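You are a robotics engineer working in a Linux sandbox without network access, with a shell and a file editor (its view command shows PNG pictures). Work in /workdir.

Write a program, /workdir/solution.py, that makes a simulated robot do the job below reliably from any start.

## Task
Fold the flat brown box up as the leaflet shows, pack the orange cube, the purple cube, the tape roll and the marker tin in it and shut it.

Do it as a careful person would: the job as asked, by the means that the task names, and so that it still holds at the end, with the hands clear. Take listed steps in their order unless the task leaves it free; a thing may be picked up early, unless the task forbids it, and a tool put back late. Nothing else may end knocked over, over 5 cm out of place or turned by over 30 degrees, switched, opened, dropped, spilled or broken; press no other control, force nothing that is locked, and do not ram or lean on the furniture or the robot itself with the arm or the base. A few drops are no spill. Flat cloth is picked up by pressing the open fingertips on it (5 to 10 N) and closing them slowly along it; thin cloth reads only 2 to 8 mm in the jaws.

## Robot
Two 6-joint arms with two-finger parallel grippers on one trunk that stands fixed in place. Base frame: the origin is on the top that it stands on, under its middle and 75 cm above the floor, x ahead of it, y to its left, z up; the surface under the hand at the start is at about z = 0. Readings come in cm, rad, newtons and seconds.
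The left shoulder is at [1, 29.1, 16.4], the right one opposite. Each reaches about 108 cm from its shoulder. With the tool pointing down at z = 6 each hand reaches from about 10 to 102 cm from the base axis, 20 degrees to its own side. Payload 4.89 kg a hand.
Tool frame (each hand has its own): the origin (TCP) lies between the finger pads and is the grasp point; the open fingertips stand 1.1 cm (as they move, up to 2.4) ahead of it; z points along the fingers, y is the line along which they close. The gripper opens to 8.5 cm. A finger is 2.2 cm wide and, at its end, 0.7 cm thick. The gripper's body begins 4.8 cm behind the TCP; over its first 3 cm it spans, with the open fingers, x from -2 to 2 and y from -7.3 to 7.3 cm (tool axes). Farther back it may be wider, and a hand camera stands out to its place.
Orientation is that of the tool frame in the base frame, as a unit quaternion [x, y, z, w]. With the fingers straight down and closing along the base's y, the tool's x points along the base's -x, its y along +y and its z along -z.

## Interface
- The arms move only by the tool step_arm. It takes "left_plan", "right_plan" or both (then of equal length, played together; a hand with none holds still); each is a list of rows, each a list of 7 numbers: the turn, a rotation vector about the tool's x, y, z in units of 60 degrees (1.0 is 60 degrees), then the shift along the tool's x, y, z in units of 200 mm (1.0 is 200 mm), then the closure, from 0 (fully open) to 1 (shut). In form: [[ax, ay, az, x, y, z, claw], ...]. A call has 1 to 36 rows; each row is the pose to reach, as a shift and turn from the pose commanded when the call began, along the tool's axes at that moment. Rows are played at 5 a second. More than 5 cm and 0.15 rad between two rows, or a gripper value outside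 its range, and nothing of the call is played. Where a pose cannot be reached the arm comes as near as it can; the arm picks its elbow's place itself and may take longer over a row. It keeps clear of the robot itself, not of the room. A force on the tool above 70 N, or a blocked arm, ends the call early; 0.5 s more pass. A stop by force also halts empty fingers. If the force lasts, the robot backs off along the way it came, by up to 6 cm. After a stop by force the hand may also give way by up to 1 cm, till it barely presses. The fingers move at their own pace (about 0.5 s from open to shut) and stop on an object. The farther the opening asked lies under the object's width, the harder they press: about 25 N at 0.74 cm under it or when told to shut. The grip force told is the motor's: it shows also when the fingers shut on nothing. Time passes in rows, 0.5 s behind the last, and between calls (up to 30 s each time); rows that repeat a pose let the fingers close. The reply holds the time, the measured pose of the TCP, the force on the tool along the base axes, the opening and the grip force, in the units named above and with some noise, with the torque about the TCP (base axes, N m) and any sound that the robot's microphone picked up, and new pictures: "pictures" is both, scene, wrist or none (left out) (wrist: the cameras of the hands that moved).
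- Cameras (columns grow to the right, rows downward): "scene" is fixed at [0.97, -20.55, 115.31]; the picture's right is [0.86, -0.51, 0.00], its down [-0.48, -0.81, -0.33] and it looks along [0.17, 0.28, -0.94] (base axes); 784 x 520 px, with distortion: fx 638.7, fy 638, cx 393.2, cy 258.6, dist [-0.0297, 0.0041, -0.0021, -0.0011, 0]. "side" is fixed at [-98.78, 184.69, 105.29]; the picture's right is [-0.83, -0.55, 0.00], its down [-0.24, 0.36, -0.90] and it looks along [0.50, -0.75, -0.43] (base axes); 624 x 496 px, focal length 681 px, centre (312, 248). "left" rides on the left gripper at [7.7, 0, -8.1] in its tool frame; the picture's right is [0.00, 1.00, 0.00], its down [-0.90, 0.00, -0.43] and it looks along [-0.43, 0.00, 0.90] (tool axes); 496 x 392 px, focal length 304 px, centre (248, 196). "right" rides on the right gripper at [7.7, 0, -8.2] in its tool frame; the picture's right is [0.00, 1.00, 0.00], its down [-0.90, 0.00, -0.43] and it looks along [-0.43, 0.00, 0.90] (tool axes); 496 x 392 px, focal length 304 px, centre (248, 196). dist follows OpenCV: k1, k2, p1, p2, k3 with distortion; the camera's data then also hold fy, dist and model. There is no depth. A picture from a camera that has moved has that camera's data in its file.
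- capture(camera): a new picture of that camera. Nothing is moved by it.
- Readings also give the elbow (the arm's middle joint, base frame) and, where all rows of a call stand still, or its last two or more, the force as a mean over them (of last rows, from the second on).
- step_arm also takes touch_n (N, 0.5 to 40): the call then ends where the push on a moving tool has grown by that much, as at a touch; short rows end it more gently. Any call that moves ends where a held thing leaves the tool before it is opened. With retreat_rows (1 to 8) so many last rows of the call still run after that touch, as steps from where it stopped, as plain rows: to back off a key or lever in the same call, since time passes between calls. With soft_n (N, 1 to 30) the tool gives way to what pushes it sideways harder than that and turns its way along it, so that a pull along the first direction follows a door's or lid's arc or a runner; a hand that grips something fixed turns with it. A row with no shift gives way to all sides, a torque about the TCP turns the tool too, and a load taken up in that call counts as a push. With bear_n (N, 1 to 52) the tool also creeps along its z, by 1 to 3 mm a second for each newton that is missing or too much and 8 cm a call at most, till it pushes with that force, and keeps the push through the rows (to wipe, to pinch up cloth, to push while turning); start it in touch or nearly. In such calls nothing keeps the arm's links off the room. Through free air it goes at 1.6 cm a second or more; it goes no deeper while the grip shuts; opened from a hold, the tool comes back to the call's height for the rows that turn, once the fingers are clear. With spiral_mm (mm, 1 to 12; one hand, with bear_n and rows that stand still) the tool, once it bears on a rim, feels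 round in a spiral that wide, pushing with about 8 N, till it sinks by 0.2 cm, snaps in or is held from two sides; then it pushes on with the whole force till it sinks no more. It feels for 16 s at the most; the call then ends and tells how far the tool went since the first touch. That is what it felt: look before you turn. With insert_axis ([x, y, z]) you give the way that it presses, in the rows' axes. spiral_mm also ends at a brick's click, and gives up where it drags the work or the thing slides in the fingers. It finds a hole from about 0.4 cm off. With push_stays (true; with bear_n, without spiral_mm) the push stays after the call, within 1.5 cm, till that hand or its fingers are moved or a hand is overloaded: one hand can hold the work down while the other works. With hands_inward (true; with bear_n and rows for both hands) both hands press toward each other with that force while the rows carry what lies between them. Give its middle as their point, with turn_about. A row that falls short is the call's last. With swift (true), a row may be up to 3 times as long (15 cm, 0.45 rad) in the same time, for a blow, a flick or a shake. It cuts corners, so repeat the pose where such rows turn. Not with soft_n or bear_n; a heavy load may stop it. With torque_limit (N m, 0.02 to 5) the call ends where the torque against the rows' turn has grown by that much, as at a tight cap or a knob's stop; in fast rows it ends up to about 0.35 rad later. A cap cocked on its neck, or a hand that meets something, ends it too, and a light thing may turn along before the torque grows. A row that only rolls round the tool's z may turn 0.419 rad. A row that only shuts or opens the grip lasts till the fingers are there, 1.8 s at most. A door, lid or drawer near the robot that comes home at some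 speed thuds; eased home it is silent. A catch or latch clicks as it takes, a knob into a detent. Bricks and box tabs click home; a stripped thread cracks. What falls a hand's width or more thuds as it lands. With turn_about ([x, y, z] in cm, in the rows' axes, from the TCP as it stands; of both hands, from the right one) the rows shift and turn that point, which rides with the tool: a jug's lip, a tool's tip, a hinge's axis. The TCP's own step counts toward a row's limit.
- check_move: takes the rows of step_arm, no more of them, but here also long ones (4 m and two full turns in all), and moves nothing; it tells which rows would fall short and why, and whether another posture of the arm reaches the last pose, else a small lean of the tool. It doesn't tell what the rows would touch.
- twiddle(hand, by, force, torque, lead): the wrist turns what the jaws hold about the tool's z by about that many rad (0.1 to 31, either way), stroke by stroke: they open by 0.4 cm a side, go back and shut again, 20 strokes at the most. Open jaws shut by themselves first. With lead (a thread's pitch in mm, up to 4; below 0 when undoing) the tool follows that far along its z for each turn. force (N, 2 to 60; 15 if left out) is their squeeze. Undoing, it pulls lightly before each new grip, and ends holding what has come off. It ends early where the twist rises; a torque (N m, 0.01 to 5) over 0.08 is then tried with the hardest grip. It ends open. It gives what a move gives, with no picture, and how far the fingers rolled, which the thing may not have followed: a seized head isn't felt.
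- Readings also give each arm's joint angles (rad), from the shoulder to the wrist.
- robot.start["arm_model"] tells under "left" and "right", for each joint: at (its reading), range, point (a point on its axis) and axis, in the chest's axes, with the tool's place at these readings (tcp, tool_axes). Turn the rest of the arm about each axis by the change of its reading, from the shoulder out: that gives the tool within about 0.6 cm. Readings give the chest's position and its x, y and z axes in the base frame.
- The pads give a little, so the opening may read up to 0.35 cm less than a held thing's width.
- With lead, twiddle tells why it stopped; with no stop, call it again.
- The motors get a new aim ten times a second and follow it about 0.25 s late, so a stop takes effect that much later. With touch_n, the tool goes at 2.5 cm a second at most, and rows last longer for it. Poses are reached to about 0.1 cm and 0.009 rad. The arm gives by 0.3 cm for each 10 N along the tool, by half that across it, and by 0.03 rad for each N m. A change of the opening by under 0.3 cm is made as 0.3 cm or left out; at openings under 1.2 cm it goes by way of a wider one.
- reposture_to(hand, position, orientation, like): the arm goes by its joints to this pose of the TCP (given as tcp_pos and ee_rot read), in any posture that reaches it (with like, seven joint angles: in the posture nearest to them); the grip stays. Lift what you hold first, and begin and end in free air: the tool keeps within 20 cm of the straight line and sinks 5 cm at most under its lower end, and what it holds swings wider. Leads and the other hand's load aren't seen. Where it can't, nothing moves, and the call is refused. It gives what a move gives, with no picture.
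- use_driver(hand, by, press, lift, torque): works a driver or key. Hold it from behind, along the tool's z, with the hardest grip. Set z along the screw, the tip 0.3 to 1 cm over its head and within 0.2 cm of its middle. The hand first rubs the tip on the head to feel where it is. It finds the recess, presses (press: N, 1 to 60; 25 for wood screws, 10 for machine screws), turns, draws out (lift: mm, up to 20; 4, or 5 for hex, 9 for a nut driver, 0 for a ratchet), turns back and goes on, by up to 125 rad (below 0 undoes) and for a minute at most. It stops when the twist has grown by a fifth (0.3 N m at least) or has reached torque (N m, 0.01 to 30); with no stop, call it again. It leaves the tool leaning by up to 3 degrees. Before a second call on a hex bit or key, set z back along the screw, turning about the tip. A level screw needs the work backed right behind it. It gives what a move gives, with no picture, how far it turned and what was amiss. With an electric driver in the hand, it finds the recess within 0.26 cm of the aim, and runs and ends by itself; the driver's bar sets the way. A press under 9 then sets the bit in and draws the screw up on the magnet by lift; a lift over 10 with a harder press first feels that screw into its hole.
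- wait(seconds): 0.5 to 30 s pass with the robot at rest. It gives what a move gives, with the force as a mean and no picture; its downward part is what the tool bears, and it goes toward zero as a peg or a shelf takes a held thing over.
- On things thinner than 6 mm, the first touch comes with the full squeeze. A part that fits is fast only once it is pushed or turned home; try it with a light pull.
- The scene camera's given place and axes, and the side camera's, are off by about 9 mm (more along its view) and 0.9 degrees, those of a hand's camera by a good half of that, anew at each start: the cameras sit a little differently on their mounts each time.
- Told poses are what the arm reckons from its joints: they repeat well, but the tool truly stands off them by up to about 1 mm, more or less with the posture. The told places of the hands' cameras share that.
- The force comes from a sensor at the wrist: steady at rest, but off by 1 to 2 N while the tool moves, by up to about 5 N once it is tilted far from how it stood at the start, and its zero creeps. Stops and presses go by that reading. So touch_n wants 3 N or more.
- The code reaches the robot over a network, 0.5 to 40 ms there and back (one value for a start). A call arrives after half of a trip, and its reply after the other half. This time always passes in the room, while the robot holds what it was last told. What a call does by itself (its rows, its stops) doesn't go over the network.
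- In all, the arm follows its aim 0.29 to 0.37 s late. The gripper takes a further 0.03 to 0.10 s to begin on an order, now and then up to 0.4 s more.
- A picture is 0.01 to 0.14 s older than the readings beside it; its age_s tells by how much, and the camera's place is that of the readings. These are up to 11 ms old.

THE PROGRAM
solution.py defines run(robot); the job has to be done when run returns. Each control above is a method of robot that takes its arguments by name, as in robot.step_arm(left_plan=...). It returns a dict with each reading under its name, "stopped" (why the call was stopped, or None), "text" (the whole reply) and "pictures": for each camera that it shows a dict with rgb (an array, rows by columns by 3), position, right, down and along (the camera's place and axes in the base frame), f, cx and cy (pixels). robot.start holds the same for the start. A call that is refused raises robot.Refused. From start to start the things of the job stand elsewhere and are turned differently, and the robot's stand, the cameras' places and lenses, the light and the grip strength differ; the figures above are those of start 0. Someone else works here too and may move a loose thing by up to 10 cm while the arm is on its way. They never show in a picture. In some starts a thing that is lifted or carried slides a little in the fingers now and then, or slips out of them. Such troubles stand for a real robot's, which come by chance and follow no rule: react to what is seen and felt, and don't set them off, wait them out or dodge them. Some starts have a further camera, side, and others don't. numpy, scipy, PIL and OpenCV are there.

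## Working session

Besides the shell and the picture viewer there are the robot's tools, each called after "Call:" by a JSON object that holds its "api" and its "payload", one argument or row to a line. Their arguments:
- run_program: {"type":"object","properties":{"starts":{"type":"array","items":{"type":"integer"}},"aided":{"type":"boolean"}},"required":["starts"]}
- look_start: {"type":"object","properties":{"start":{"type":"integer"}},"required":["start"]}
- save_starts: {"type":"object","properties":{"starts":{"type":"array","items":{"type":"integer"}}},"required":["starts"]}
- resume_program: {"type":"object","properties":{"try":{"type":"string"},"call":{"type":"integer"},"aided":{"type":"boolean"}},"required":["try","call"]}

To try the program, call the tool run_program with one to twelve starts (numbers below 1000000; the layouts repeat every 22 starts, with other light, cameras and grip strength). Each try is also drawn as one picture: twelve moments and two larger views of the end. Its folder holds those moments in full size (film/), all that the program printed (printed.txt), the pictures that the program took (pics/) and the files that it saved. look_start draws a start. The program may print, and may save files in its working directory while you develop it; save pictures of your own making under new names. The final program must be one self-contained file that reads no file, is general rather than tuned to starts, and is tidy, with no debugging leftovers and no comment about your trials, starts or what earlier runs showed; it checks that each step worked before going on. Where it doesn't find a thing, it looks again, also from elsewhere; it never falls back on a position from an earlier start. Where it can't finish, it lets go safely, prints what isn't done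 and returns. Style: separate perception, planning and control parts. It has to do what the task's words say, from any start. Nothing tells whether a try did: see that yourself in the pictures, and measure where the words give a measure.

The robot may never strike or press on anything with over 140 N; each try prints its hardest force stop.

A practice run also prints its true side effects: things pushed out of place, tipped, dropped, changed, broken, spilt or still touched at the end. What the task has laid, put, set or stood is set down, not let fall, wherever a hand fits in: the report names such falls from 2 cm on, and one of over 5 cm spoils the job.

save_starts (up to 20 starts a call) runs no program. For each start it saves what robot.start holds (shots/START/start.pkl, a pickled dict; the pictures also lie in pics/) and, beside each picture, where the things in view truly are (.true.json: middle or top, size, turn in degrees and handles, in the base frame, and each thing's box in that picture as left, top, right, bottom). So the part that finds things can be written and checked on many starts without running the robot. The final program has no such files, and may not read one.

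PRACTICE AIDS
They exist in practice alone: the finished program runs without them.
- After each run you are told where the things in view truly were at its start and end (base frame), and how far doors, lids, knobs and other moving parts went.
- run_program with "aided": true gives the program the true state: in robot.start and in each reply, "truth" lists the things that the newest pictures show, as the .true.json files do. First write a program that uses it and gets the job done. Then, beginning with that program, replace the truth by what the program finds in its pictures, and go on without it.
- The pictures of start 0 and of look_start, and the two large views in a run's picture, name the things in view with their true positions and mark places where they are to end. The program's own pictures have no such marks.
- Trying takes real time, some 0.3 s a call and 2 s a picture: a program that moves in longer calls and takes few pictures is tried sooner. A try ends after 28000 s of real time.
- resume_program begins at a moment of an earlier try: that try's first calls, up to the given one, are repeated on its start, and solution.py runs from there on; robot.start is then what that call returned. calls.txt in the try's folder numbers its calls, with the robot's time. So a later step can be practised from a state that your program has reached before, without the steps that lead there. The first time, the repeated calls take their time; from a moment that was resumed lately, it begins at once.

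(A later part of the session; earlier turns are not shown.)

```bash
cd /workdir; cat src/50_control.py src/55_eyes.py src/70_job.py
```

```text
# ======================================================================================
# Control
# ======================================================================================
CEILING = 17.0  # goods are carried under this height where that can be done


class Arms:
    """Moves the hands by poses in the base frame and keeps track of what they were told."""
    MAX_ROWS = 36

    def __init__(self, robot):
        self.robot, self.reply = robot, robot.start
        self.aim = {hand: self.pose(hand) for hand in HANDS}
        self.claw = {hand: round(claw_for(self.width(hand)), 1) for hand in HANDS}
        self.pressing = {hand: 0.0 for hand in HANDS}
        self.carrying = {hand: False for hand in HANDS}
        self.clicks = 0

    def note(self, reply):
        self.reply, self.clicks = reply, self.clicks + str(reply.get("heard")).count("click")

    def pose(self, hand):
        return pose(self.reply[hand + "_tcp_pos"], Rotation.from_quat(self.reply[hand + "_ee_rot"]).as_matrix())

    def joints(self, hand):
        return np.delete(self.reply[hand + "_joint angles"], 2)

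    def force(self, hand):
        return np.array(self.reply[hand + "_contact_force"])

    def width(self, hand):
        return self.reply[hand + "_grip_width"]

    def tip(self, hand):
        return apply(self.pose(hand), [0, 0, tip_ahead(self.claw[hand])])

    def balls(self, hand):
        return balls_of(hand, self.joints(hand), claw_for(self.width(hand)))

    def squeeze(self, hand):
        return self.reply[hand + "_gripper_force"]

    def encode(self, hand, rows):
        moves = np.linalg.inv(self.aim[hand]) @ np.array([T for T, _ in rows])
        turns = Rotation.from_matrix(moves[:, :3, :3]).as_rotvec() / (np.pi / 3)
        return np.column_stack([turns, moves[:, :3, 3] / 20, [claw for _, claw in rows]]).tolist()

    def play(self, hand, rows, partner=(), **options):
        """Plays rows of (pose, claw), with as many `partner` rows for the other hand if they are given.
        Returns whether a touch that was asked for ended them."""
        hitches = 0
        while rows:
            turned = [gap(self.aim[hand], T)[1] > 2.8 for T, _ in rows[:self.MAX_ROWS]] + [True]
            part = rows[:turned.index(True)]
            plans = {hand + "_plan": self.encode(hand, part)}
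            if partner:
                plans[other(hand) + "_plan"] = self.encode(other(hand), partner[-len(rows):][:len(part)])
            try:
                self.note(self.robot.step_arm(**plans, **options))
            except self.robot.Refused as refusal:
                raise Failed(f"a move was refused ({refusal})") from None
            stopped = self.reply["stopped"] or "out of reach" * ("out of reach" in self.reply["text"])
            if stopped and "as much as was asked" not in stopped: print("STOP", stopped, self.joints("left"), self.joints("right"))
            row = re.search(r"row (\d+)", stopped)
            done = min(int(row[1]), len(part)) if row else len(part)
            self.aim[hand], self.claw[hand] = part[done - 1]
            if partner:
                self.aim[other(hand)] = partner[done - 1 - len(rows)][0]
            self.pressing[hand], rows = options.get("bear_n", 0.0), rows[done:]
            if not stopped:
                continue
            self.aim[hand], hitches, helper = self.pose(hand), hitches + 1, other(hand)
            if f"({helper} hand)" in stopped and self.pressing[helper] and hitches < 4:
                self.aim[helper] = self.pose(helper)
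                self.press(helper, 0.8 * self.pressing[helper])
            elif "as much as was asked" in stopped or ("touch_n" in options and "passed its limit" in stopped):
                return True
            elif stopped == "out of reach":
                raise FellShort(f"the {hand} hand did not reach its pose")
            elif "left the tool" not in stopped or self.carrying[hand] or hitches > 8:
                raise Failed(f"the {hand} hand's move ended early ({stopped})")
            rows, partner = self.bridge(self.aim[hand], self.claw[hand], *part[done - 1], 2.0) + rows, ()
        return False

    @staticmethod
    def bridge(start, start_claw, goal, claw, step):
        """The rows of a straight line, at most `step` cm each."""
        distance, angle = gap(start, goal)
        count = int(max(distance / step, angle / min(0.13, 0.06 * step + 0.02))) + 1
        return [(blend(start, goal, k / count), float(start_claw + (claw - start_claw) * k / count))
                for k in range(1, count + 1)]

    def follow(self, hand, poses, claw=None, step=4.0, settle=0, **options):
        """Goes through poses in straight lines and stands for `settle` rows."""
        rows = [(self.aim[hand], self.claw[hand])]
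        for target in zip(poses, np.broadcast_to(self.claw[hand] if claw is None else claw, len(poses))):
            rows += self.bridge(*rows[-1], *target, step)
        return self.play(hand, rows[1:] + rows[-1:] * settle, **options)

    def shift(self, hand, by, **options):
        return self.follow(hand, [shifted(self.aim[hand], by)], **options)

    def feel(self, hand, by, force=4.0, step=0.12):
        """Moves slowly until the hand touches something; returns whether it did."""
        return self.shift(hand, by, step=step, touch_n=force)

    def grip(self, hand, claw):
        self.play(hand, [(self.aim[hand], claw)] * 3)

    def wait(self, seconds):
        self.note(self.robot.wait(seconds=seconds))

    def press(self, hand, force):
        """Bears straight down on what is under the fingertips and keeps doing so while the other hand works.
        As the arm gives it also pushes sideways, so it then yields to that side."""
        options = dict(bear_n=force, push_stays=True, insert_axis=(-Z @ self.aim[hand][:3, :3]).tolist())
        self.play(hand, [(self.aim[hand], self.claw[hand])] * 10, **options)
        f0=self.force(hand); p0=self.pose(hand)[:3,3]
        self.play(hand, [(shifted(self.aim[hand], 0.02 * self.force(hand) * [1, 1, 0]), self.claw[hand])] * 4, **options)
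        print('   press',f0,self.force(hand),self.pose(hand)[:3,3]-p0)
        self.aim[hand] = self.pose(hand)

    def withdraw(self, hand, by):
        """Moves off from a contact, then takes the measured pose as the aim."""
        sunk = -0.035 * self.pressing[hand] * Z
        self.aim[hand] = shifted(self.aim[hand], sunk)
        with suppress(FellShort):
            self.shift(hand, np.asarray(by) - sunk, step=2.0)
        self.aim[hand] = self.pose(hand)

    def travel(self, scene, hand, goal, claw):
        """Takes a hand through free space to a pose, or to joint angles. Returns False if no way is free."""
        start, neighbour = self.joints(hand), self.balls(other(hand))
        end = goal if goal.ndim == 1 else joints_for(hand, goal)
        claws = {claw_for(self.width(hand))} if self.carrying[hand] else {self.claw[hand], claw}
        room_at = lambda q: np.min([clearance(scene, hand, q, c, neighbour) for c in claws], axis=0)
        low_room_at = lambda q: np.minimum(room_at(q), CEILING - tcp_for(hand, q)[..., 2, 3])
        rules = [(low_room_at, 2.0)] * self.carrying[hand] + [(room_at, 2.3), (room_at, 1.2)]
        way = next(filter(None, (find_route(rule, start, end, margin) for rule, margin in rules if rule(end) > 0)), None)
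        if way is None:
            return False
        dense = tcp_for(hand, np.concatenate([joint_line(a, b, 0.008) for a, b in zip(way, way[1:])]))
        self.aim[hand] = last = self.pose(hand)
        rows = []
        for k, T in enumerate(dense):
            distance, angle = gap(last, T)
            if distance > 3.0 or angle > 0.11 or k == len(dense) - 1:
                rows.append((T, claw))
                last = T
        try:
            self.play(hand, rows + rows[-1:])
        except FellShort:
            return False
        self.aim[hand] = self.pose(hand)
        return True


# ======================================================================================
# Perception: keeping the scene up to date
# ======================================================================================
CARRIED = np.concatenate([ring(3.0, z, 8) for z in (-1.0, 3.0)])
TRAY_SOLID = np.concatenate([ring(TRAY_SIZE / 2, z, 24, True) for z in (0, 3.8)])


class Eyes:
    """Takes pictures with the hands' cameras and enters what they show into the scene."""

    def __init__(self, robot, arms, scene):
        self.robot, self.arms, self.scene = robot, arms, scene
        self.mounts, self.neutral = dict.fromkeys(HANDS, np.eye(4)), dict.fromkeys(HANDS)

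    def look(self, hand):
        picture = self.robot.capture(camera=hand)["pictures"][hand]
        sight = Sight(hand, picture, self.mounts[hand], [self.arms.balls(each) for each in HANDS], self.neutral[hand])
        sight.hidden |= sight.shadow([apply(self.arms.pose(each), CARRIED) for each in HANDS if self.arms.carrying[each]])
        self.neutral[hand] = sight.neutral
        return sight

    def find_furniture(self, sights):
        """Finds the leaflet, the flat blank, the tray and the clutter; returns whether all were found.
        The blank's known outline also shows how the cameras truly sit on their mounts."""
        scene = self.scene
        leaflet = find_pattern(sights, "leaflet", planar(44, 0, 0), (27, 48, 60), (1.5, 1.5, 5))
        outlines = [card_outline(sight, leaflet) for sight in sights]
        fit = max((fit_box(outlines, box, scene.angles, {}, loose_mounts=True)
                   for box in box_candidates(outlines, scene.angles, planar(25, 0, 0), (26, 50, 180), 4)), key=lambda fit: fit.overlap)
        print('   survey fit', round(fit.agreement, 2), round(fit.overlap, 2), fit.length)
        if leaflet is None or fit.agreement < 0.85 or fit.length < 200:
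            return False
        self.mounts = {hand: self.mounts[hand] @ fit.mounts[hand] for hand in HANDS}
        for sight in sights:
            sight.pose = sight.pose @ fit.mounts[sight.hand]
        scene.box, scene.leaflet = fit.box, find_pattern(sights, "leaflet", leaflet, (2, 2, 5), (1, 1, 2.5))
        scene.tray = find_pattern(sights, "tray", planar(28, 0, 0), (30, 85, 90), (2, 2, 9))
        if scene.leaflet is None or scene.tray is None:
            return False
        scene.clutter = find_clutter(sights, [apply(leaflet, LEAFLET_SOLID), apply(scene.tray, TRAY_SOLID)]
                                     + [apply(scene.box, slab) for slab in SLABS.values()])
        return True

    def find_box(self, sights, outcomes, spans):
        """Finds where the box lies, within `spans` of where it was, and which outcome, a set of crease angles, it
        shows. The lid, and creases that are far from that outcome, are entered as they are seen.
        Returns whether the box was found."""
        scene, outlines = self.scene, [card_outline(sight, self.scene.leaflet) for sight in sights]
        watched = {name: 25.0 for outcome in outcomes for name in outcome if name != "rim"}
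        shapes = [{**scene.angles, **outcome} for outcome in outcomes]
        sound = lambda fit: fit.agreement > 0.75 and fit.overlap > 0.8 and fit.length > 35

        def best_fit(boxes):
            fits = [(fit_box(outlines, box, angles, {**slack(angles), **watched}), angles) for box in boxes for angles in shapes]
            return max(fits, key=lambda both: both[0].overlap - 0.0005 * departure(both[0].angles, both[1]))

        fit, angles = best_fit([scene.box])
        if not sound(fit) or fit.agreement < 0.85:
            fit, angles = best_fit([scene.box, *box_candidates(outlines, shapes[0], scene.box, spans, 3)])
        print('   fit', round(fit.agreement, 2), round(fit.overlap, 2), fit.length, {n: round(fit.angles[n]) for n in watched})
        if sound(fit):
            as_seen = [name for name in watched if name in ("back", "lid") or abs(fit.angles[name] - angles[name]) > 11]
            scene.angles.update(angles, **{name: fit.angles[name] for name in as_seen})
            scene.box = fit_box(outlines, fit.box, scene.angles, slack(scene.angles)).box
        return sound(fit)

    def confirm_box(self, hands):
        """Refines the box's place from close by; returns False if it is not where it was thought to be."""
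        scene = self.scene
        outlines = [card_outline(self.look(hand), scene.leaflet) for hand in hands]
        fit = fit_box(outlines, scene.box, scene.angles, slack(scene.angles), sway=0.2)
        distance, angle = gap(scene.box, fit.box)
        print('   confirm', round(fit.agreement, 2), round(fit.overlap, 2), fit.length, round(distance, 2), round(np.degrees(angle), 1))
        if fit.length < 12:
            return fit.overlap > 0.6
        if fit.agreement < 0.6 or distance + 15 * angle > 1.5:
            return False
        scene.box = fit.box
        return True

    def find_good(self, sights, name, near, span):
        """Looks for a good within `span` of a pose; returns whether it is there."""
        scene, turns = self.scene, 45 * (GOODS[name].period == 90)
        near, found = shifted(near, (GOODS_LEVEL - near[2, 3]) * Z), None
        for look in (look for look in PATTERNS if look.startswith(name) and found is None):
            found = find_pattern(sights, look, near, (span, span, turns), (0.6, 0.6, 10))
        if found is not None:
            scene.forget(name)
            inside = np.linalg.inv(scene.box) @ found
            if np.abs(inside[:2, 3]).max() < 9:
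                scene.packed[name] = inside
            else:
                scene.goods[name], scene.clutter = found, scene.clutter.cleared(found[:3, 3], GOODS[name].width / 2 + 2.2)
        return found is not None


def slack(angles):
    """How far the creases that bear a raised panel may be off their reckoned angles."""
    return {name: 4.0 for name, panel in PANELS.items() if name != "rim" and (angles[name] or "ear" in name and angles[panel.parent])}


def departure(angles, expected):
    return max(abs(angles[name] - expected[name]) for name in PANELS)




# ======================================================================================
# The job
# ======================================================================================
# Two rounds of survey poses for the left hand: x, y, the camera's side, and the wrist's lean toward the robot.
SURVEYS = [[(30, 25, 0, 0), (38, 30, 180, 10), (28, 48, 90, 0), (26, 62, 90, 0), (30, 60, 0, 0), (24, 22, 270, 0)],
           [(30, 15, 45, 0), (34, 18, 180, 15), (36, 35, 0, 0), (40, 55, 180, 5), (22, 72, 0, 0), (30, 45, 270, 0)]]
SURVEY_HEIGHT = 42.0

# For each stroke, the crease angles that it should leave, then those that it leaves when it goes wrong halfway.
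OUTCOMES = {**{name: [{name: 84}] for name in SIDES + EARS},
            "inner": [{"front": 47, "rim": 2, "inner": 23}, {"front": 0, "rim": 2, "inner": 65}],
            "roll": [{"front": 90, "rim": 90, "inner": 90}, {"front": 60, "rim": 30, "inner": 70}],
            "flap": [{"flap": 60}],
            **{name: [LET_GO, {"back": 0, "lid": 50}] for name in WINGS},
            "shut": [{"back": 90, "lid": 90}, {"back": 70, "lid": 50}]}


class Job(Folder, Packer):
    """The steps of the job, each checked and repeated if it did not work."""

    def survey(self):
        """Looks over the table and finds the things of the job."""
        arms, scene, eyes = self.arms, self.scene, self.eyes
        for hand in HANDS:
            arms.shift(hand, (SURVEY_HEIGHT + 2 - arms.pose(hand)[2, 3]) * Z)
        for spots in SURVEYS:
            sights = []
            for hand, (x, y, facing, lean) in product(HANDS, spots):
                side = -MIRROR[hand]
                if arms.travel(scene, hand, pose((x, side * y, SURVEY_HEIGHT), upright(side * facing, lean, 180)), 0.0):
                    sights.append(eyes.look(hand))
            if eyes.find_furniture(sights):
                break
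        else:
            raise Failed("the flat box, its leaflet and the tray were not all found")
        unseen = [name for name in GOODS if not eyes.find_good(sights, name, scene.tray, 16)]
        for name in unseen:
            self.search(name, scene.tray)
        blank = apply(scene.box, box_points(scene.angles)[::4])
        for hand, again in product(HANDS, (False, True)):
            with suppress(Failed):
                sights.append(eyes.look(self.view(blank, (34, 40), [hand], again)))
        if not eyes.find_furniture(sights):
            self.inspect()

    def work(self, todo, stroke_for, act, claw=1.0):
        """Makes strokes, and looks at what each did, until `todo` names none."""
        angles, trouble = self.scene.angles, "it does not stay folded"
        for _ in range(len(todo()) + 3):
            if not todo():
                break
            before, name = dict(angles), todo()[0]
            try:
                plan = self.take_up(lambda: [stroke_for(each, angles) for each in todo()], claw)
                name = plan.stroke.name
                act(plan)
            except Failed as error:
                trouble = error
                print('RETRY', error)
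                self.back_off()
            outcomes = OUTCOMES[name]
            self.inspect(*outcomes, *[{key: before[key] for key in outcome} for outcome in outcomes[:1]])
        if todo():
            raise Failed(f"{todo()[0]}: {trouble}")

    def fold_body(self):
        self.work(lambda: self.unfolded(SIDES), flap_stroke, lambda plan: self.fold_flap(plan, 6.0))
        self.work(lambda: self.unfolded(EARS), ear_stroke, self.fold_ear)
        self.work(lambda: ["inner"] * len(self.unfolded(["front"], 30)), flap_stroke, self.raise_front)
        self.work(lambda: ["roll"] * bool(self.unfolded(["front", "rim"], 80)), roll_stroke, self.roll_inner)

    def fold_lid(self):
        self.work(lambda: self.unfolded(["flap"], 40), flap_stroke, lambda plan: self.fold_flap(plan, 3.0))
        self.scene.slack_wing = choose_slack_wing(self.scene)
        print('slack', self.scene.slack_wing)
        chosen = choose_lid_grip(self.scene)
        stroke_for = lambda name, angles: lid_stroke(name, angles, *([] if stands_up(angles) else chosen))
        self.work(lambda: self.unfolded(WINGS, 45), stroke_for, self.fold_back_and_wings, claw_for(RIDING_WIDTH))

    def pack(self):
        scene = self.scene
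        for _ in range(12):
            if not scene.goods:
                self.count_goods()
            if not scene.goods:
                break
            name = next(name for name in GOODS if name in scene.goods)
            near = scene.goods[name]
            try:
                plan = self.make_room(lambda: [pack_stroke(scene, name)])
                print('pack', name, plan.hand, round(plan.room, 1), round(plan.score, 1), 't', round(self.arms.reply['time_s']))
                self.take(plan)
                self.put(plan)
            except Failed as error:
                print('RETRY', error)
                near = next((self.arms.pose(hand) for hand in HANDS if self.arms.carrying[hand]), near)
                self.back_off()
                self.search(name, planar(*near[:2, 3], 0))
        if len(scene.packed) < len(GOODS):
            raise Failed("not in the box: " + ", ".join(name for name in GOODS if name not in scene.packed))

    def close(self):
        self.work(lambda: ["shut"] * bool(self.unfolded(["back"], 75) or slope(self.scene.angles) < 172), shut_stroke, self.shut, STRADDLING_CLAW)


def run(robot):
    arms, scene = Arms(robot), Scene()
    job = Job(arms, scene, Eyes(robot, arms, scene))
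    steps = [("find the things", job.survey), ("fold the box's walls", job.fold_body), ("fold its lid", job.fold_lid),
             ("pack the goods", job.pack), ("shut the box", job.close)]
    for done, (_, step) in enumerate(steps):
        try:
            step()
        except Failed as error:
            with suppress(Failed):
                job.back_off()
            print(f"Stopped, because {error}. Not done:", "; ".join(name for name, _ in steps[done:]))
            return
    print("The box is folded, packed and shut.")
```

```bash
cd /workdir; sed -n 1,280p src/60_folder.py
```

```text
# ======================================================================================
# Control: getting the hands and the box into place
# ======================================================================================
PARKING = np.array([[pan, lift, elbow, lift + elbow, np.pi / 2, 0.0] for pan in np.arange(-1.8, 1.5, 0.2)
                    for lift, elbow in ((-0.3, 1.75), (-0.5, 1.7), (0.1, 1.3))])


class Bench:
    """The two hands at the box. Points and orientations are given in the box's frame."""

    def __init__(self, arms, scene, eyes):
        self.arms, self.scene, self.eyes = arms, scene, eyes

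    def tip(self, hand):
        return apply(np.linalg.inv(self.scene.box), self.arms.tip(hand))

    def unfolded(self, names, least=70):
        return [name for name in names if self.scene.angles[name] < least]

    def direction(self, v):
        return self.scene.box[:3, :3] @ v

    def trace(self, hand, points, R, claw=1.0, finger=0, step=0.8, settle=0, **options):
        """Takes the fingertips through points."""
        claws = np.broadcast_to(claw, len(points))
        poses = [self.scene.box @ at_tip(p, R, c, finger) for p, c in zip(points, claws)]
        return self.arms.follow(hand, poses, claws, step, settle, **options)

    def release(self, hand):
        if self.arms.pressing[hand]:
            self.arms.withdraw(hand, 7 * Z)

    def step_aside(self, hand, busy, places=()):
        """Parks a hand clear of `busy`, the balls of the other arm's coming poses, and of the box's coming places."""
        arms = self.arms
        self.release(hand)
        parking = np.vstack([arms.joints(hand), PARKING])
        parking[:, 5] = np.clip(parking[0, 5], -2.0, 2.0)
        balls = balls_of(hand, parking, arms.claw[hand])
        rooms = [ball_gaps(balls, GUARD, each, GUARD) for each in [*np.reshape(busy, (-1, len(RADII), 3)), arms.balls(other(hand))]]
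        rooms += [clearance(replace(self.scene, box=box), hand, parking, arms.claw[hand]) for box in [self.scene.box, *places]]
        room, effort = np.min(rooms, 0), np.abs(parking - parking[0])[:, :3].sum(1)
        for i in np.argsort(effort - 2 * np.minimum(room, 4))[:6]:
            if room[i] > 0 and (i == 0 or arms.travel(self.scene, hand, parking[i], arms.claw[hand])):
                return
        raise Failed(f"the {hand} arm has no free way to step aside")

    def bring(self, hand, goal, claw, later=()):
        """Takes a hand to a pose in the base frame. The other arm makes room for it, and for `later` poses."""
        arms = self.arms
        self.release(hand)
        busy = balls_of(hand, joints_for(hand, np.array([goal, *later])), claw)
        crowded = ball_gaps(busy, GUARD, arms.balls(other(hand)), GUARD).min() < 1.0
        if not crowded and arms.travel(self.scene, hand, goal, claw):
            return
        self.step_aside(other(hand), busy)
        if not arms.travel(self.scene, hand, goal, claw):
            self.step_aside(other(hand), balls_of(hand, joint_line(arms.joints(hand), joints_for(hand, goal), 0.3), claw))
            self.reach(hand, goal, claw)

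    def reach(self, hand, goal, claw=1.0):
        """Takes a hand to a pose in the base frame while the other stays where it is."""
        if not self.arms.travel(self.scene, hand, goal, claw):
            raise Failed(f"the {hand} hand has no free way to its work")

    def bring_both(self, plan, claw):
        goals = {plan.hand: (self.scene.box @ plan.work[0], claw), other(plan.hand): (self.scene.box @ plan.helps[0][0], 1.0)}
        apart = lambda hand: ball_gaps(balls_of(hand, joints_for(hand, goals[hand][0]), 1.0), GUARD, self.arms.balls(other(hand)), GUARD)
        for first in sorted(HANDS, key=apart, reverse=True):
            self.bring(first, *goals[first])
            if self.arms.travel(self.scene, other(first), *goals[other(first)]):
                return
        raise Failed("the hands have no free way to their work")

    def back_off(self):
        """After a mishap: sets down what is carried, lets go of the box and lifts both hands."""
        arms = self.arms
        for hand in HANDS:
            self.release(hand)
        for hand in HANDS:
            if arms.carrying[hand]:
                arms.carrying[hand] = False
                if arms.width(hand) > 1.5:
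                    arms.feel(hand, -arms.tip(hand)[2] * Z, step=0.4)
            if arms.width(hand) > 0.12 and (arms.squeeze(hand) > 3 or arms.width(hand) < 3):
                arms.grip(hand, claw_for(max(arms.width(hand) + 2.0, 5.0)))
            if arms.tip(hand)[2] < 26:
                arms.withdraw(hand, 7 * Z)

    def view(self, points, distances, hands=HANDS, elsewhere=False, shapes=()):
        """Takes one hand's camera to where it has a good view of the points; returns that hand.
        If it is to look from `elsewhere`, the hand has to turn well away from how it stands."""
        arms = self.arms
        for hand in HANDS:
            self.release(hand)
        for attempt in range(3):
            views = []
            for hand in (hand for hand in hands if not arms.carrying[hand]):
                found = plan_views(self.scene, hand, arms.joints(hand), arms.claw[hand], arms.balls(other(hand)),
                                   points, distances, shapes)
                views += [view for view in found if not elsewhere or gap(view[2], arms.pose(hand))[1] > 1.3][:3]
            for merit, hand, goal in sorted(views, key=lambda view: -view[0]):
                if (merit > 0.45 or attempt == 2) and arms.travel(self.scene, hand, goal, arms.claw[hand]):
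                    print('   view', hand, round(merit, 2), attempt)
                    return hand
            nearest = sorted(HANDS, key=lambda hand: np.linalg.norm((arms.tip(hand) - points.mean(0))[:2]))[attempt == 0]
            with suppress(Failed):
                self.step_aside(nearest, [np.linspace(points.mean(0), points.mean(0) + 60 * Z, len(RADII))])
        raise Failed("no hand gets a view")

    def inspect(self, *outcomes):
        """Looks at the box, and updates where it lies and which of these sets of crease angles it shows."""
        angles, sights = self.scene.angles, []
        outcomes = outcomes or [{name: angles[name] for name in ("back", "lid") if slope(angles) > 10}]
        points = [box_points(angles)[::6]] + [apply(panel_frame(name, angles), edge_points(PANELS[name].outline, 1.5, 0))
                                              for outcome in outcomes[:1] for name in outcome]
        for attempt in range(4):
            hand = self.view(apply(self.scene.box, np.concatenate(points)), (34, 42, 50)[attempt // 2:],
                             elsewhere=attempt > 0, shapes=[{**angles, **outcome} for outcome in outcomes])
            sights = sights[-1:] + [self.eyes.look(hand)]
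            if self.eyes.find_box(sights, outcomes, (14, 14, 48) if attempt < 2 else (24, 24, 180)):
                return
        raise Failed("the box is not seen as it should be")

    def pin(self, hand, keys, force=40.0):
        """Presses the box down with the shut fingers, from the first key pose at the second."""
        target = self.scene.box @ keys[1]
        self.arms.follow(hand, [shifted(target, 0.8 * Z)], step=1.5)
        if not self.arms.feel(hand, -1.6 * Z):
            raise Failed("there is nothing to press on")
        self.arms.press(hand, force)
        print('   pin', self.tip(hand).round(1), keys[1][:3, 2].round(1), self.arms.force(hand))

    def slide(self, way):
        """Slides the box along a way, as far as one grip takes it."""
        arms, scene = self.arms, self.scene
        hand, keys, count, claw = plan_slide(scene, way)
        if hand is None:
            raise Failed("no hand can slide the box")
        poses = way[:count] @ keys[1]
        self.step_aside(other(hand), balls_of(hand, joints_for(hand, poses[::3]), claw), way[:count:3])
        self.bring(hand, scene.box @ keys[0], claw)
        if not self.eyes.confirm_box([hand]):
            return
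        if claw:
            arms.follow(hand, [scene.box @ keys[1]], step=1.5)
            arms.follow(hand, [arms.aim[hand]] * 3, [claw_for(1.4), claw_for(0.9), 1.0], settle=1)
            if arms.width(hand) < 0.12:
                arms.withdraw(hand, 7 * Z)
                raise Failed("the wall is not between the fingers")
            if arms.follow(hand, [*poses[2::2], poses[-1]], step=2.5, settle=1, touch_n=12.0):
                print('   BUMP', arms.force(hand))
                count = 1 + np.argmin([gap(T, arms.pose(hand))[0] + 15 * gap(T, arms.pose(hand))[1] for T in poses])
            arms.grip(hand, claw)
        else:
            self.drag(hand, way[:count], keys[1])
        scene.box = way[count - 1]
        arms.withdraw(hand, 7 * Z)

    def drag(self, hand, way, grip):
        """Drags the flat blank by friction; the fingers slip a little, so they go farther than it should."""
        arms = self.arms
        arms.follow(hand, [shifted(self.scene.box @ grip, 0.8 * Z)], step=1.5)
        if not arms.feel(hand, -1.6 * Z):
            raise Failed("there is nothing to press on")
        arms.shift(hand, -0.45 * Z, settle=2)
        sunk = (arms.aim[hand] - way[0] @ grip)[2, 3] * Z
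        arms.follow(hand, shifted(way[1:] @ grip, sunk), step=1.5, settle=2)

    def tow(self, way, hand, hold):
        """Takes the box along a way by the lid that a hand holds."""
        self.step_aside(other(hand), balls_of(hand, joints_for(hand, way[::3] @ hold), 1.0), way[::3])
        self.arms.follow(hand, way[1:] @ hold, step=1.2, settle=2)
        self.scene.box = way[-1]

    def make_room(self, strokes_for, holding=None):
        """Moves the box, if need be, to where one of the strokes has room. Returns the plan."""
        scene, goal = self.scene, None
        for _ in range(10):
            strokes, table = strokes_for(), Table(scene, holding)
            fitting = [stroke for stroke in strokes if table.room_at(scene.box[None], stroke.points)[0] > (-1.2 if holding else -0.3)]
            plans = [plan_stroke(scene, stroke) for stroke in fitting]
            plan = max(filter(None, plans), key=lambda plan: plan.score, default=None)
            if plan is not None and plan.score > 1.0:
                return plan
            table.explore()
            if goal is None or not np.isfinite(table.effort[goal[1]]):
                goal = table.best_of(strokes)
            if goal is None and (plan is None or plan.room < 0):
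                raise Failed(f"there is no place with room for the {strokes[0].name}")
            if goal is None or plan and plan.room > min(0.2, goal[2].room - 0.3) and plan.score > goal[2].score - 0.5:
                return plan
            print('  move to', table.place(goal[1])[:2, 3], yaw_of(table.place(goal[1])).round(), 'for', goal[2].stroke.name, round(goal[2].room, 1))
            if holding:
                self.tow(table.way_to(goal[1]), *holding)
            else:
                self.slide(table.way_to(goal[1]))
                self.inspect()
        raise Failed("the box does not come to a place with room to work")

    def take_up(self, strokes_for, claw=1.0):
        """Makes room for one of the strokes and brings both hands there. Returns the plan."""
        for _ in range(4):
            plan = self.make_room(strokes_for)
            print('plan', plan.stroke.name, plan.hand, round(plan.room, 1), round(plan.score, 1), 'off', plan.offset, 'z', plan.work[0][:3, 2].round(1), 't', round(self.arms.reply['time_s']))
            self.bring_both(plan, claw)
            if self.eyes.confirm_box(HANDS):
                return plan
            self.inspect()
        raise Failed("the box does not stay where it was seen")


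# ======================================================================================
# Control: the folds
# ======================================================================================
class Folder(Bench):
    """Carries out the planned strokes."""

    def find_edge(self, hand, R, flap, offset, deg):
        """Feels for the edge of a flap that stands at about this angle, and returns the angle that it has.
        A flap that is a little off the table meets the fingers' thicker part, so they try again higher up."""
        arms, inward = self.arms, self.direction(-flap.outward)
        edge = flap_point(flap, offset, *flap.length * heading(deg)[:2])
        self.trace(hand, [edge * [1, 1, 0] + 1.6 * flap.outward + 0.6 * Z], R, step=2.0, settle=3)
        zero, beyond = arms.force(hand), lambda: (self.tip(hand) - edge) @ flap.outward
        on_table = arms.feel(hand, -1.2 * Z)
        if self.tip(hand)[2] > 0.26:
            raise Failed("the card's edge is not where it was seen")
        if edge[2] > 0.3 or not on_table:
            arms.shift(hand, (edge[2] - np.interp(deg, [8, 14], [0.25, 0.9]) - self.tip(hand)[2]) * Z)
        while arms.feel(hand, (beyond() + 0.1) * inward, 6.0) and beyond() > FINGER + 0.24 and deg < 10:
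            arms.follow(hand, [shifted(arms.aim[hand], by - 0.3 * inward) for by in (0 * Z, 0.25 * Z)], settle=1)
            deg += np.degrees(0.3 / flap.length)
            print('   higher', self.tip(hand).round(2), deg)
        arms.shift(hand, 0.1 * inward - 0.03 * Z, settle=2)
        while beyond() > -0.3:
            push = arms.force(hand) - zero
            missing = 14.5 - deg / 5 + push @ inward + 0.6 * max(push[2], 0)
            print('   edge', self.tip(hand).round(2), (self.scene.box[:3, :3].T @ push).round(1))
            if missing < 1.0:
                return deg
            arms.shift(hand, min(0.025 * missing + 0.03, 0.2) * inward, settle=2)
        raise Failed("the card's edge is not where it was seen")

    def fold_flap(self, plan, hold):
        """Bears on a flap's edge, so that friction takes it along, folds it over and holds it while the crease sets."""
        hand, name, R = plan.hand, plan.stroke.name, plan.work[0][:3, :3]
        flap, peak, start = FLAPS[name], PEAKS[name.split()[-1]], max(self.scene.angles[name], 0.0)
        self.pin(other(hand), plan.helps[0], 47.0)
        if start > 30:
            edge = flap_point(flap, plan.offset, *flap.length * heading(start)[:2]) + FINGER * flap.outward - 0.9 * Z
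            self.trace(hand, [edge + 2.0 * flap.outward], R, step=2.0)
        else:
            start = self.find_edge(hand, R, flap, plan.offset, start)
            edge = apply(np.linalg.inv(self.scene.box) @ self.arms.aim[hand], [0, 0, tip_ahead(1.0)])
        swept = [(flap.length - 0.45) * (heading(deg) - heading(start)) for deg in np.arange(start, 101, 5)]
        point = lambda deg: pressing_point(flap, plan.offset, deg)
        self.trace(hand, [edge + out * flap.outward + up * Z for out, up, _ in swept]
                   + [point(deg) for deg in np.linspace(100, peak, 7)], R)
        self.arms.wait(hold)
        self.eyes.check(self.scene, 'peak', hand)
        clear = flap_point(flap, plan.offset, 4.0 if name == "inner" else 3.0, flap.length - 1.0)
        self.trace(hand, [point(deg) for deg in (peak - 20, 100)] + [clear, clear + 5 * Z], R, step=1.5)
        self.scene.angles[name] = 0.55 * peak

    def fold_ear(self, plan):
        hand, name, R = plan.hand, plan.stroke.name, plan.work[0][:3, :3]
        self.pin(other(hand), plan.helps[0])
        path = ear_path(name, self.scene.angles, R, 16)
        self.trace(hand, path[:1], R, step=2.0, settle=1)
        if self.trace(hand, path[1:], R, touch_n=12.0):
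            raise Failed("the ear is caught")
        self.arms.wait(2.5)
        self.scene.angles[name] = 84
        self.eyes.check(self.scene, 'peak', hand)
        self.trace(hand, [*path[-2:7:-1], path[8] + 6 * Z], R, step=1.5)

    def raise_front(self, plan):
        """Bends the inner wall up, takes it between the fingers and pulls the front wall up by it."""
        hand, R = plan.hand, plan.work[0][:3, :3]
```

```bash
cd /workdir; sed -n 280,550p src/60_folder.py
```

```text
        hand, R = plan.hand, plan.work[0][:3, :3]
        self.fold_flap(plan, 0.5)
        self.arms.press(other(hand), 25.0)
        self.trace(hand, [(0, -16.2, 9), (0, -16.2, 2.3)], R, 0.25, step=2.0)
        self.trace(hand, [(0, -15.55, 2.3)], R, 1.0, step=0.15, settle=2)
        self.eyes.check(self.scene, 'pinched', hand)
        if self.arms.width(hand) < 0.12:
            raise Failed("the inner wall is not between the fingers")
        arc = [(0, -9.9 - 5.65 * cos, 2.3 + 5.65 * sin) for cos, sin, _ in map(heading, np.linspace(0, 91, 14))]
        self.trace(hand, arc, R)
        self.arms.wait(2.0)
        self.trace(hand, [(0, -11.0, 7.8), (0, -12.5, 8), (0, -12.5, 13)], R, [1.0, 0.1, 0.1], step=1.0)
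        self.scene.angles.update(front=47, inner=23)

    def roll_inner(self, plan):
        """Pushes the inner wall over the ears, pinches it to the front wall and presses its tabs home."""
        arms, hand, helper, x, R = self.arms, plan.hand, other(plan.hand), plan.offset, plan.work[0][:3, :3]
        clicks = arms.clicks
        self.pin(helper, plan.helps[0])
        self.trace(hand, [(x, -17, 7.5)], R, step=2.0)
        arc = [(x, -10.2 + 3.4 * sin - 0.5 * cos, 5.6 + 3.0 * cos + 0.3 * sin) for cos, sin, _ in map(heading, range(15, 96, 10))]
        self.trace(hand, [(x, -12, 8), (x, -10.7, 8.4), *arc], R)
        self.eyes.check(self.scene, 'arc', hand)
        inside, wide = int(np.sign(R[1, 1])), claw_for(5.0)
        self.trace(hand, [(x, -6.2, 6.3)] * 8, R, np.linspace(1, wide, 8), inside)
        self.trace(hand, [(x, -5.6, 4.0), (x, -5.6, 2.0)], R, wide, inside, step=0.4)
        self.eyes.check(self.scene, 'down', hand)
        pinch = lambda widths: self.trace(hand, [(x, -10.1 + max(w, 0.95) / 2, 2.0) for w in widths], R,
                                          [claw_for(w) for w in widths], step=0.2, settle=3)
        pinch((3.5, 2.5, 1.8))
        self.eyes.check(self.scene, 'pinch', hand)
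        self.release(helper)
        for width in (1.3, 1.0, 0.7, 0.0):
            pinch((width,))
        self.eyes.check(self.scene, 'pinched', hand)
        self.scene.angles.update(front=90, rim=90, inner=90)
        self.latch(hand, shifted(plan.helps[1], [0, 0.2, 0.3]), clicks + 2)
        arms.grip(hand, claw_for(3.0))
        arms.withdraw(hand, 9 * Z)

    def latch(self, pincher, keys, clicks):
        """Presses on the rim while the pinch is eased and renewed, until the tabs have clicked and the rim is level."""
        arms, hand = self.arms, other(pincher)
        self.reach(hand, self.scene.box @ keys[0])
        for _ in range(3):
            self.pin(hand, keys, 46.0)
            for width in (1.3, 1.0, 0.0) * 3:
                arms.grip(pincher, claw_for(width))
            self.eyes.check(self.scene, 'ratchet', hand)
            astray = max(RIM_Y - self.tip(hand)[1], 0.0)
            self.release(hand)
            if arms.clicks >= clicks and astray < 0.3:
                return
            keys = shifted(keys, 0.4 * astray * Y)

    def ride(self, plan):
        """Bears on the lid's far edge with the inside of the rear finger and so swings the lid up.
        Returns the hand's orientation without the lean that the ride adds."""
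        arms, hand, box = self.arms, plan.hand, self.scene.box
        points, leans = riding_way(self.scene.angles)
        R = turn(X, leans[0]) @ plan.work[0][:3, :3]
        poses = np.array([box @ riding_pose(R, point + plan.offset * X, lean) for point, lean in zip(points, leans)])
        self.pin(other(hand), plan.helps[0])
        arms.follow(hand, [box @ plan.work[1]], step=2.0, settle=1)
        if not arms.feel(hand, -0.7 * Z):
            droop = np.interp(apply(box, points[0])[0], [TABLE_REAR - 20, TABLE_REAR - 9], [1.0, -0.05])
            arms.shift(hand, -droop * Z)
        arms.shift(hand, self.direction(-2.0 * Y), step=0.5, settle=1)
        t=arms.feel(hand, self.direction(-1.6 * Y), 5.0); print('   bears',t,box[:3,:3].T@(arms.aim[hand]-poses[0])[:3,3])
        found = (arms.aim[hand] - poses[0])[:3, 3] + self.direction(-0.05 * Y)
        self.eyes.check(self.scene, 'on', hand)
        fading = np.clip(np.linspace(1.5, -1.5, len(poses)), 0, 1)[:, None]
        arms.follow(hand, shifted(poses, fading * found), step=1.5, settle=2)
        self.eyes.check(self.scene, 'ridden', hand)
        return R

    def take_lid(self, hand, poses):
        """Squeezes the flap to the upright lid, which folds it, and takes hold of both."""
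        arms = self.arms
        for goal, (*_, width) in zip(poses, SQUEEZING):
            arms.follow(hand, [self.scene.box @ goal], claw_for(width), step=0.4, settle=2)
            if arms.width(hand) > width + 0.7:
                raise Failed("the flap does not fold between the fingers")
        for _ in range(3):
            arms.grip(hand, 1.0)
            print('   grip', arms.width(hand), arms.squeeze(hand))
            if arms.squeeze(hand) > 10:
                break
            arms.grip(hand, claw_for(1.3))
        self.check_lid(hand)

    def check_lid(self, holder):
        if not 0.45 < self.arms.width(holder) < 1.6:
            raise Failed("the lid is not between the fingers")

    def grip_height(self, hand, R, x):
        """How far above its usual place the hand holds the lid. A lid that a raised back wall bears gives way
        as the fingers slide down it, so it is pushed on until the wall lies on the table."""
        if not stands_up(self.scene.angles):
            return 0.0
        usual = self.scene.box @ raising_pose(R, x, 0)
        self.arms.follow(hand, [shifted(usual, -0.5 * Z)], step=0.2, touch_n=12.0)
        print('   height', (self.arms.pose(hand) - usual)[:3, 3], self.arms.force(hand))
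        return (self.arms.pose(hand) - usual)[2, 3] + 0.1

    def raise_back(self, hand, R, x, higher):
        """Stands the back wall up by the held lid, pulls both straight and keeps them so while their creases set.
        Returns by how much the fingers have slid up the lid."""
        arms, squeeze = self.arms, self.arms.squeeze(hand)
        poses = shifted([self.scene.box @ raising_pose(R, x, back, squeeze) for back in range(4, 83, 6)], higher * Z)
        arms.follow(hand, poses, step=0.3, settle=2)
        pulled = 0.0
        while pulled < 1.4 and arms.force(hand)[2] > -4.0:
            print('   pull', pulled, arms.force(hand), arms.width(hand))
            arms.shift(hand, 0.25 * Z, settle=2)
            pulled += 0.25
        arms.wait(8.0)
        self.eyes.check(self.scene, 'back up', hand)
        slid = max(pulled - 0.4, 0.0)
        arms.follow(hand, shifted(poses[-4:-3], slid * Z), step=0.7)
        return slid

    def fold_back_and_wings(self, plan):
        """Takes hold of the lid, stands the back wall up by it, and holds it while the other hand folds its wings."""
        arms, scene, hand = self.arms, self.scene, plan.hand
        R = self.ride(plan)
        try:
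            arms.press(other(hand), 25.0)
            self.take_lid(hand, squeezing_poses(R, plan.offset, scene.angles))
            higher = self.grip_height(hand, R, plan.offset)
            higher += self.raise_back(hand, R, plan.offset, higher)
            hold = shifted(plan.work[-1], higher * HELD_AXES @ Z)
            arms.follow(hand, [scene.box @ hold], step=0.7, settle=1)
            scene.angles.update(HELD)
            self.release(other(hand))
            self.eyes.check(self.scene, 'held', hand)
            for _ in range(4):
                self.check_lid(hand)
                strokes = [wing_stroke(name, scene.angles, hand, hold) for name in self.unfolded(WINGS, 45)]
                if strokes:
                    self.fold_wing(self.make_room(lambda: strokes, (hand, hold)))
        finally:
            scene.angles.update(LET_GO)
            arms.follow(hand, [arms.aim[hand]] * 4, [claw_for(width) for width in (2.0, 3.5, 5.0, 7.0)], settle=3)
            arms.withdraw(hand, 7 * Z)

    def fold_wing(self, plan):
        """Folds a wing of the held lid. The push twists the lid in its grip and pries that open,
        so the holding hand turns against it by as much as its opening tells."""
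        arms, holder, name, keys = self.arms, plan.hand, plan.stroke.name, plan.helps[0]
        hand, sign, R = other(holder), SIGN[name.split()[0]], keys[0][:3, :3]
        print('wing', name, round(plan.room, 1), round(plan.score, 1), 't', round(self.arms.reply['time_s']))
        held, width, firm = arms.aim[holder], arms.width(holder), name != self.scene.slack_wing
        peak = PEAKS["wing" if firm else "slack wing"]
        point, pivot, twist = lambda deg: wing_point(sign, R, deg), arms.tip(holder), 0.0
        self.reach(hand, self.scene.box @ keys[0])
        self.check_lid(holder)
        self.trace(hand, [point(-25)], R, step=1.5, settle=3)
        zero, stages, up = arms.force(hand), (-25, 10, 22, 33, 44, 56, 72, 90, peak), self.direction(HELD_AXES @ Z)
        for start, end in zip(stages, stages[1:]):
            shares = np.minimum(np.arange(1, (end - start) // 6 + 4) / ((end - start) // 6 + 1), 1)
            pried = np.degrees(np.clip(arms.width(holder) - width, 0, 0.7) / 2.2)
            wanted = (pried + 4.0) * np.interp(end, [0, 30, 56, 90], [0, 1, 1, 0])
            arms.play(hand, [(self.scene.box @ at_tip(point(start + share * (end - start)), R), 1.0) for share in shares],
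                      [(hinge(pivot, up, sign * (twist + share * (wanted - twist))) @ held, 1.0) for share in shares])
            twist = wanted
            print('      ', end, round(twist, 1), arms.width(holder), np.linalg.norm(arms.force(hand) - zero).round(1), end='')
        arms.follow(holder, [held], step=0.5, settle=1)
        if firm:
            self.eyes.check(self.scene, 'wing', hand)
            t=arms.feel(hand, self.direction(HELD_AXES @ [-0.3 * sign, 0.7, 0]), 9.0); print('   deeper',t,arms.width(holder),np.linalg.norm(arms.force(hand) - zero).round(1))
        arms.wait(14.0 if firm else 5.0)
        resists = np.linalg.norm(arms.force(hand) - zero) > 2.4
        print('   wing push', np.linalg.norm(arms.force(hand) - zero).round(1)); self.eyes.check(self.scene, 'wing', hand)
        self.scene.angles[name] = (FIRM_WING if firm else SLACK_WING) * resists
        way_back = np.array([*map(point, np.linspace(peak - 15, 30, 8))])
        self.trace(hand, way_back + (not resists) * 2.5 * HELD_AXES @ Z, R, step=1.5)

    def push_lid(self, hand, way):
        for poses in np.split(way, range(5, len(way), 5)):
            if self.arms.follow(hand, self.scene.box @ poses, step=0.8, touch_n=15.0):
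                raise Failed("the lid is caught")
            self.eyes.check(self.scene, 'push', hand)

    def shut(self, plan):
        """Pushes the lid up and over from behind, tucks its slack wing in and presses it down."""
        arms, hand, helper, x, R = self.arms, plan.hand, other(plan.hand), plan.offset, plan.work[0][:3, :3]
        self.pin(helper, plan.helps[0], 35.0)
        self.push_lid(hand, standing_way(R, x, self.scene.angles))
        arms.wait(5.0)
        self.push_lid(hand, shutting_way(R, x, TUCKING))
        self.scene.angles.update(back=87, lid=60)
        self.release(helper)
        above, fence = self.scene.box @ plan.helps[1]
        self.reach(helper, above)
        arms.follow(helper, [fence], step=1.5)
        self.push_lid(hand, shutting_way(R, x, SHUTTING))
        arms.feel(hand, -0.9 * Z, 5.0)
        arms.wait(6.0)
        self.eyes.check(self.scene, 'shut', hand)
        arms.withdraw(hand, 7 * Z)
        arms.withdraw(helper, self.direction([0, -2, 7]))
        arms.wait(10.0)


# ======================================================================================
# Control: the packing
# ======================================================================================
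class Packer(Bench):
    """Carries the goods into the box."""

    def take(self, plan):
        """Takes a good up where it is seen from just above."""
        arms, scene, hand, name = self.arms, self.scene, plan.hand, plan.stroke.name
        width, planned = GOODS[name].width, scene.goods[name]
        self.bring(hand, plan.offset[0], claw_for(width + 2.5), scene.box @ plan.work)
        if not self.eyes.find_good([self.eyes.look(hand)], name, planned, 1.5) or gap(planned, scene.goods[name])[1] > 0.3:
            raise Failed(f"the {name} is no longer where it was seen")
        grasp = scene.goods[name] @ np.linalg.inv(planned) @ plan.offset[1]
        arms.follow(hand, [shifted(grasp, 4.5 * Z)], step=1.5)
        if arms.follow(hand, [grasp], step=0.45, settle=1, touch_n=8.0):
            raise Failed(f"the fingers do not pass the {name}")
        arms.grip(hand, 1.0)
        print('   took', name, arms.width(hand), arms.squeeze(hand), arms.force(hand))
        if abs(arms.width(hand) - width) > 0.7:
            arms.grip(hand, claw_for(width + 2.5))
            raise Failed(f"the {name} is not between the fingers")
        scene.forget(name)
        arms.carrying[hand] = True
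        arms.shift(hand, 9 * Z, step=1.5)

    def put(self, plan):
        """Sets the held good down in the box."""
        arms, scene, hand, name = self.arms, self.scene, plan.hand, plan.stroke.name
        width = GOODS[name].width
        self.bring(hand, scene.box @ plan.work[0], 1.0)
        if not self.eyes.confirm_box([hand]):
            self.inspect()
            self.bring(hand, scene.box @ plan.work[0], 1.0)
        if abs(arms.width(hand) - width) > 0.7:
            raise Failed(f"the {name} slipped out of the fingers")
        arms.follow(hand, [scene.box @ shifted(plan.work[1], 2.0 * Z)], step=1.5, settle=1)
        arms.feel(hand, -2.6 * Z, 4.0, 0.2)
        print('   put', name, self.tip(hand), arms.width(hand), arms.force(hand))
        arms.carrying[hand] = False
        arms.grip(hand, claw_for(width + 1.2))
        spot = planar(*arms.tip(hand)[:2], 0)
        arms.withdraw(hand, 9 * Z)
        if not self.eyes.find_good([self.eyes.look(hand)], name, spot, 5):
            raise Failed(f"the {name} is not where it was set down")

    def search(self, name, near):
        """Looks for a good near a pose, then in the box and on the tray, then all over the table."""
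        self.scene.forget(name)
        wide = [planar(x, y, 0) for y in (0, -30, 30, -60, 60) for x in (15, 42)]
        for k, place in enumerate([near, self.scene.box, self.scene.tray, near, *wide]):
            with suppress(Failed):
                hand = self.view(apply(place, ring(11.0, 2.0, 12)), (28, 36), elsewhere=k == 3)
                if self.eyes.find_good([self.eyes.look(hand)], name, place, 20):
                    return
        raise Failed(f"the {name} is nowhere to be seen")

    def count_goods(self):
        """Makes sure that all goods lie in the box."""
        sight = self.eyes.look(self.view(apply(self.scene.box, ring(9.0, 2.0, 12, True)), (28, 36)))
        for name in [name for name in GOODS if not self.eyes.find_good([sight], name, self.scene.box, 11)]:
            self.search(name, self.scene.box)
```

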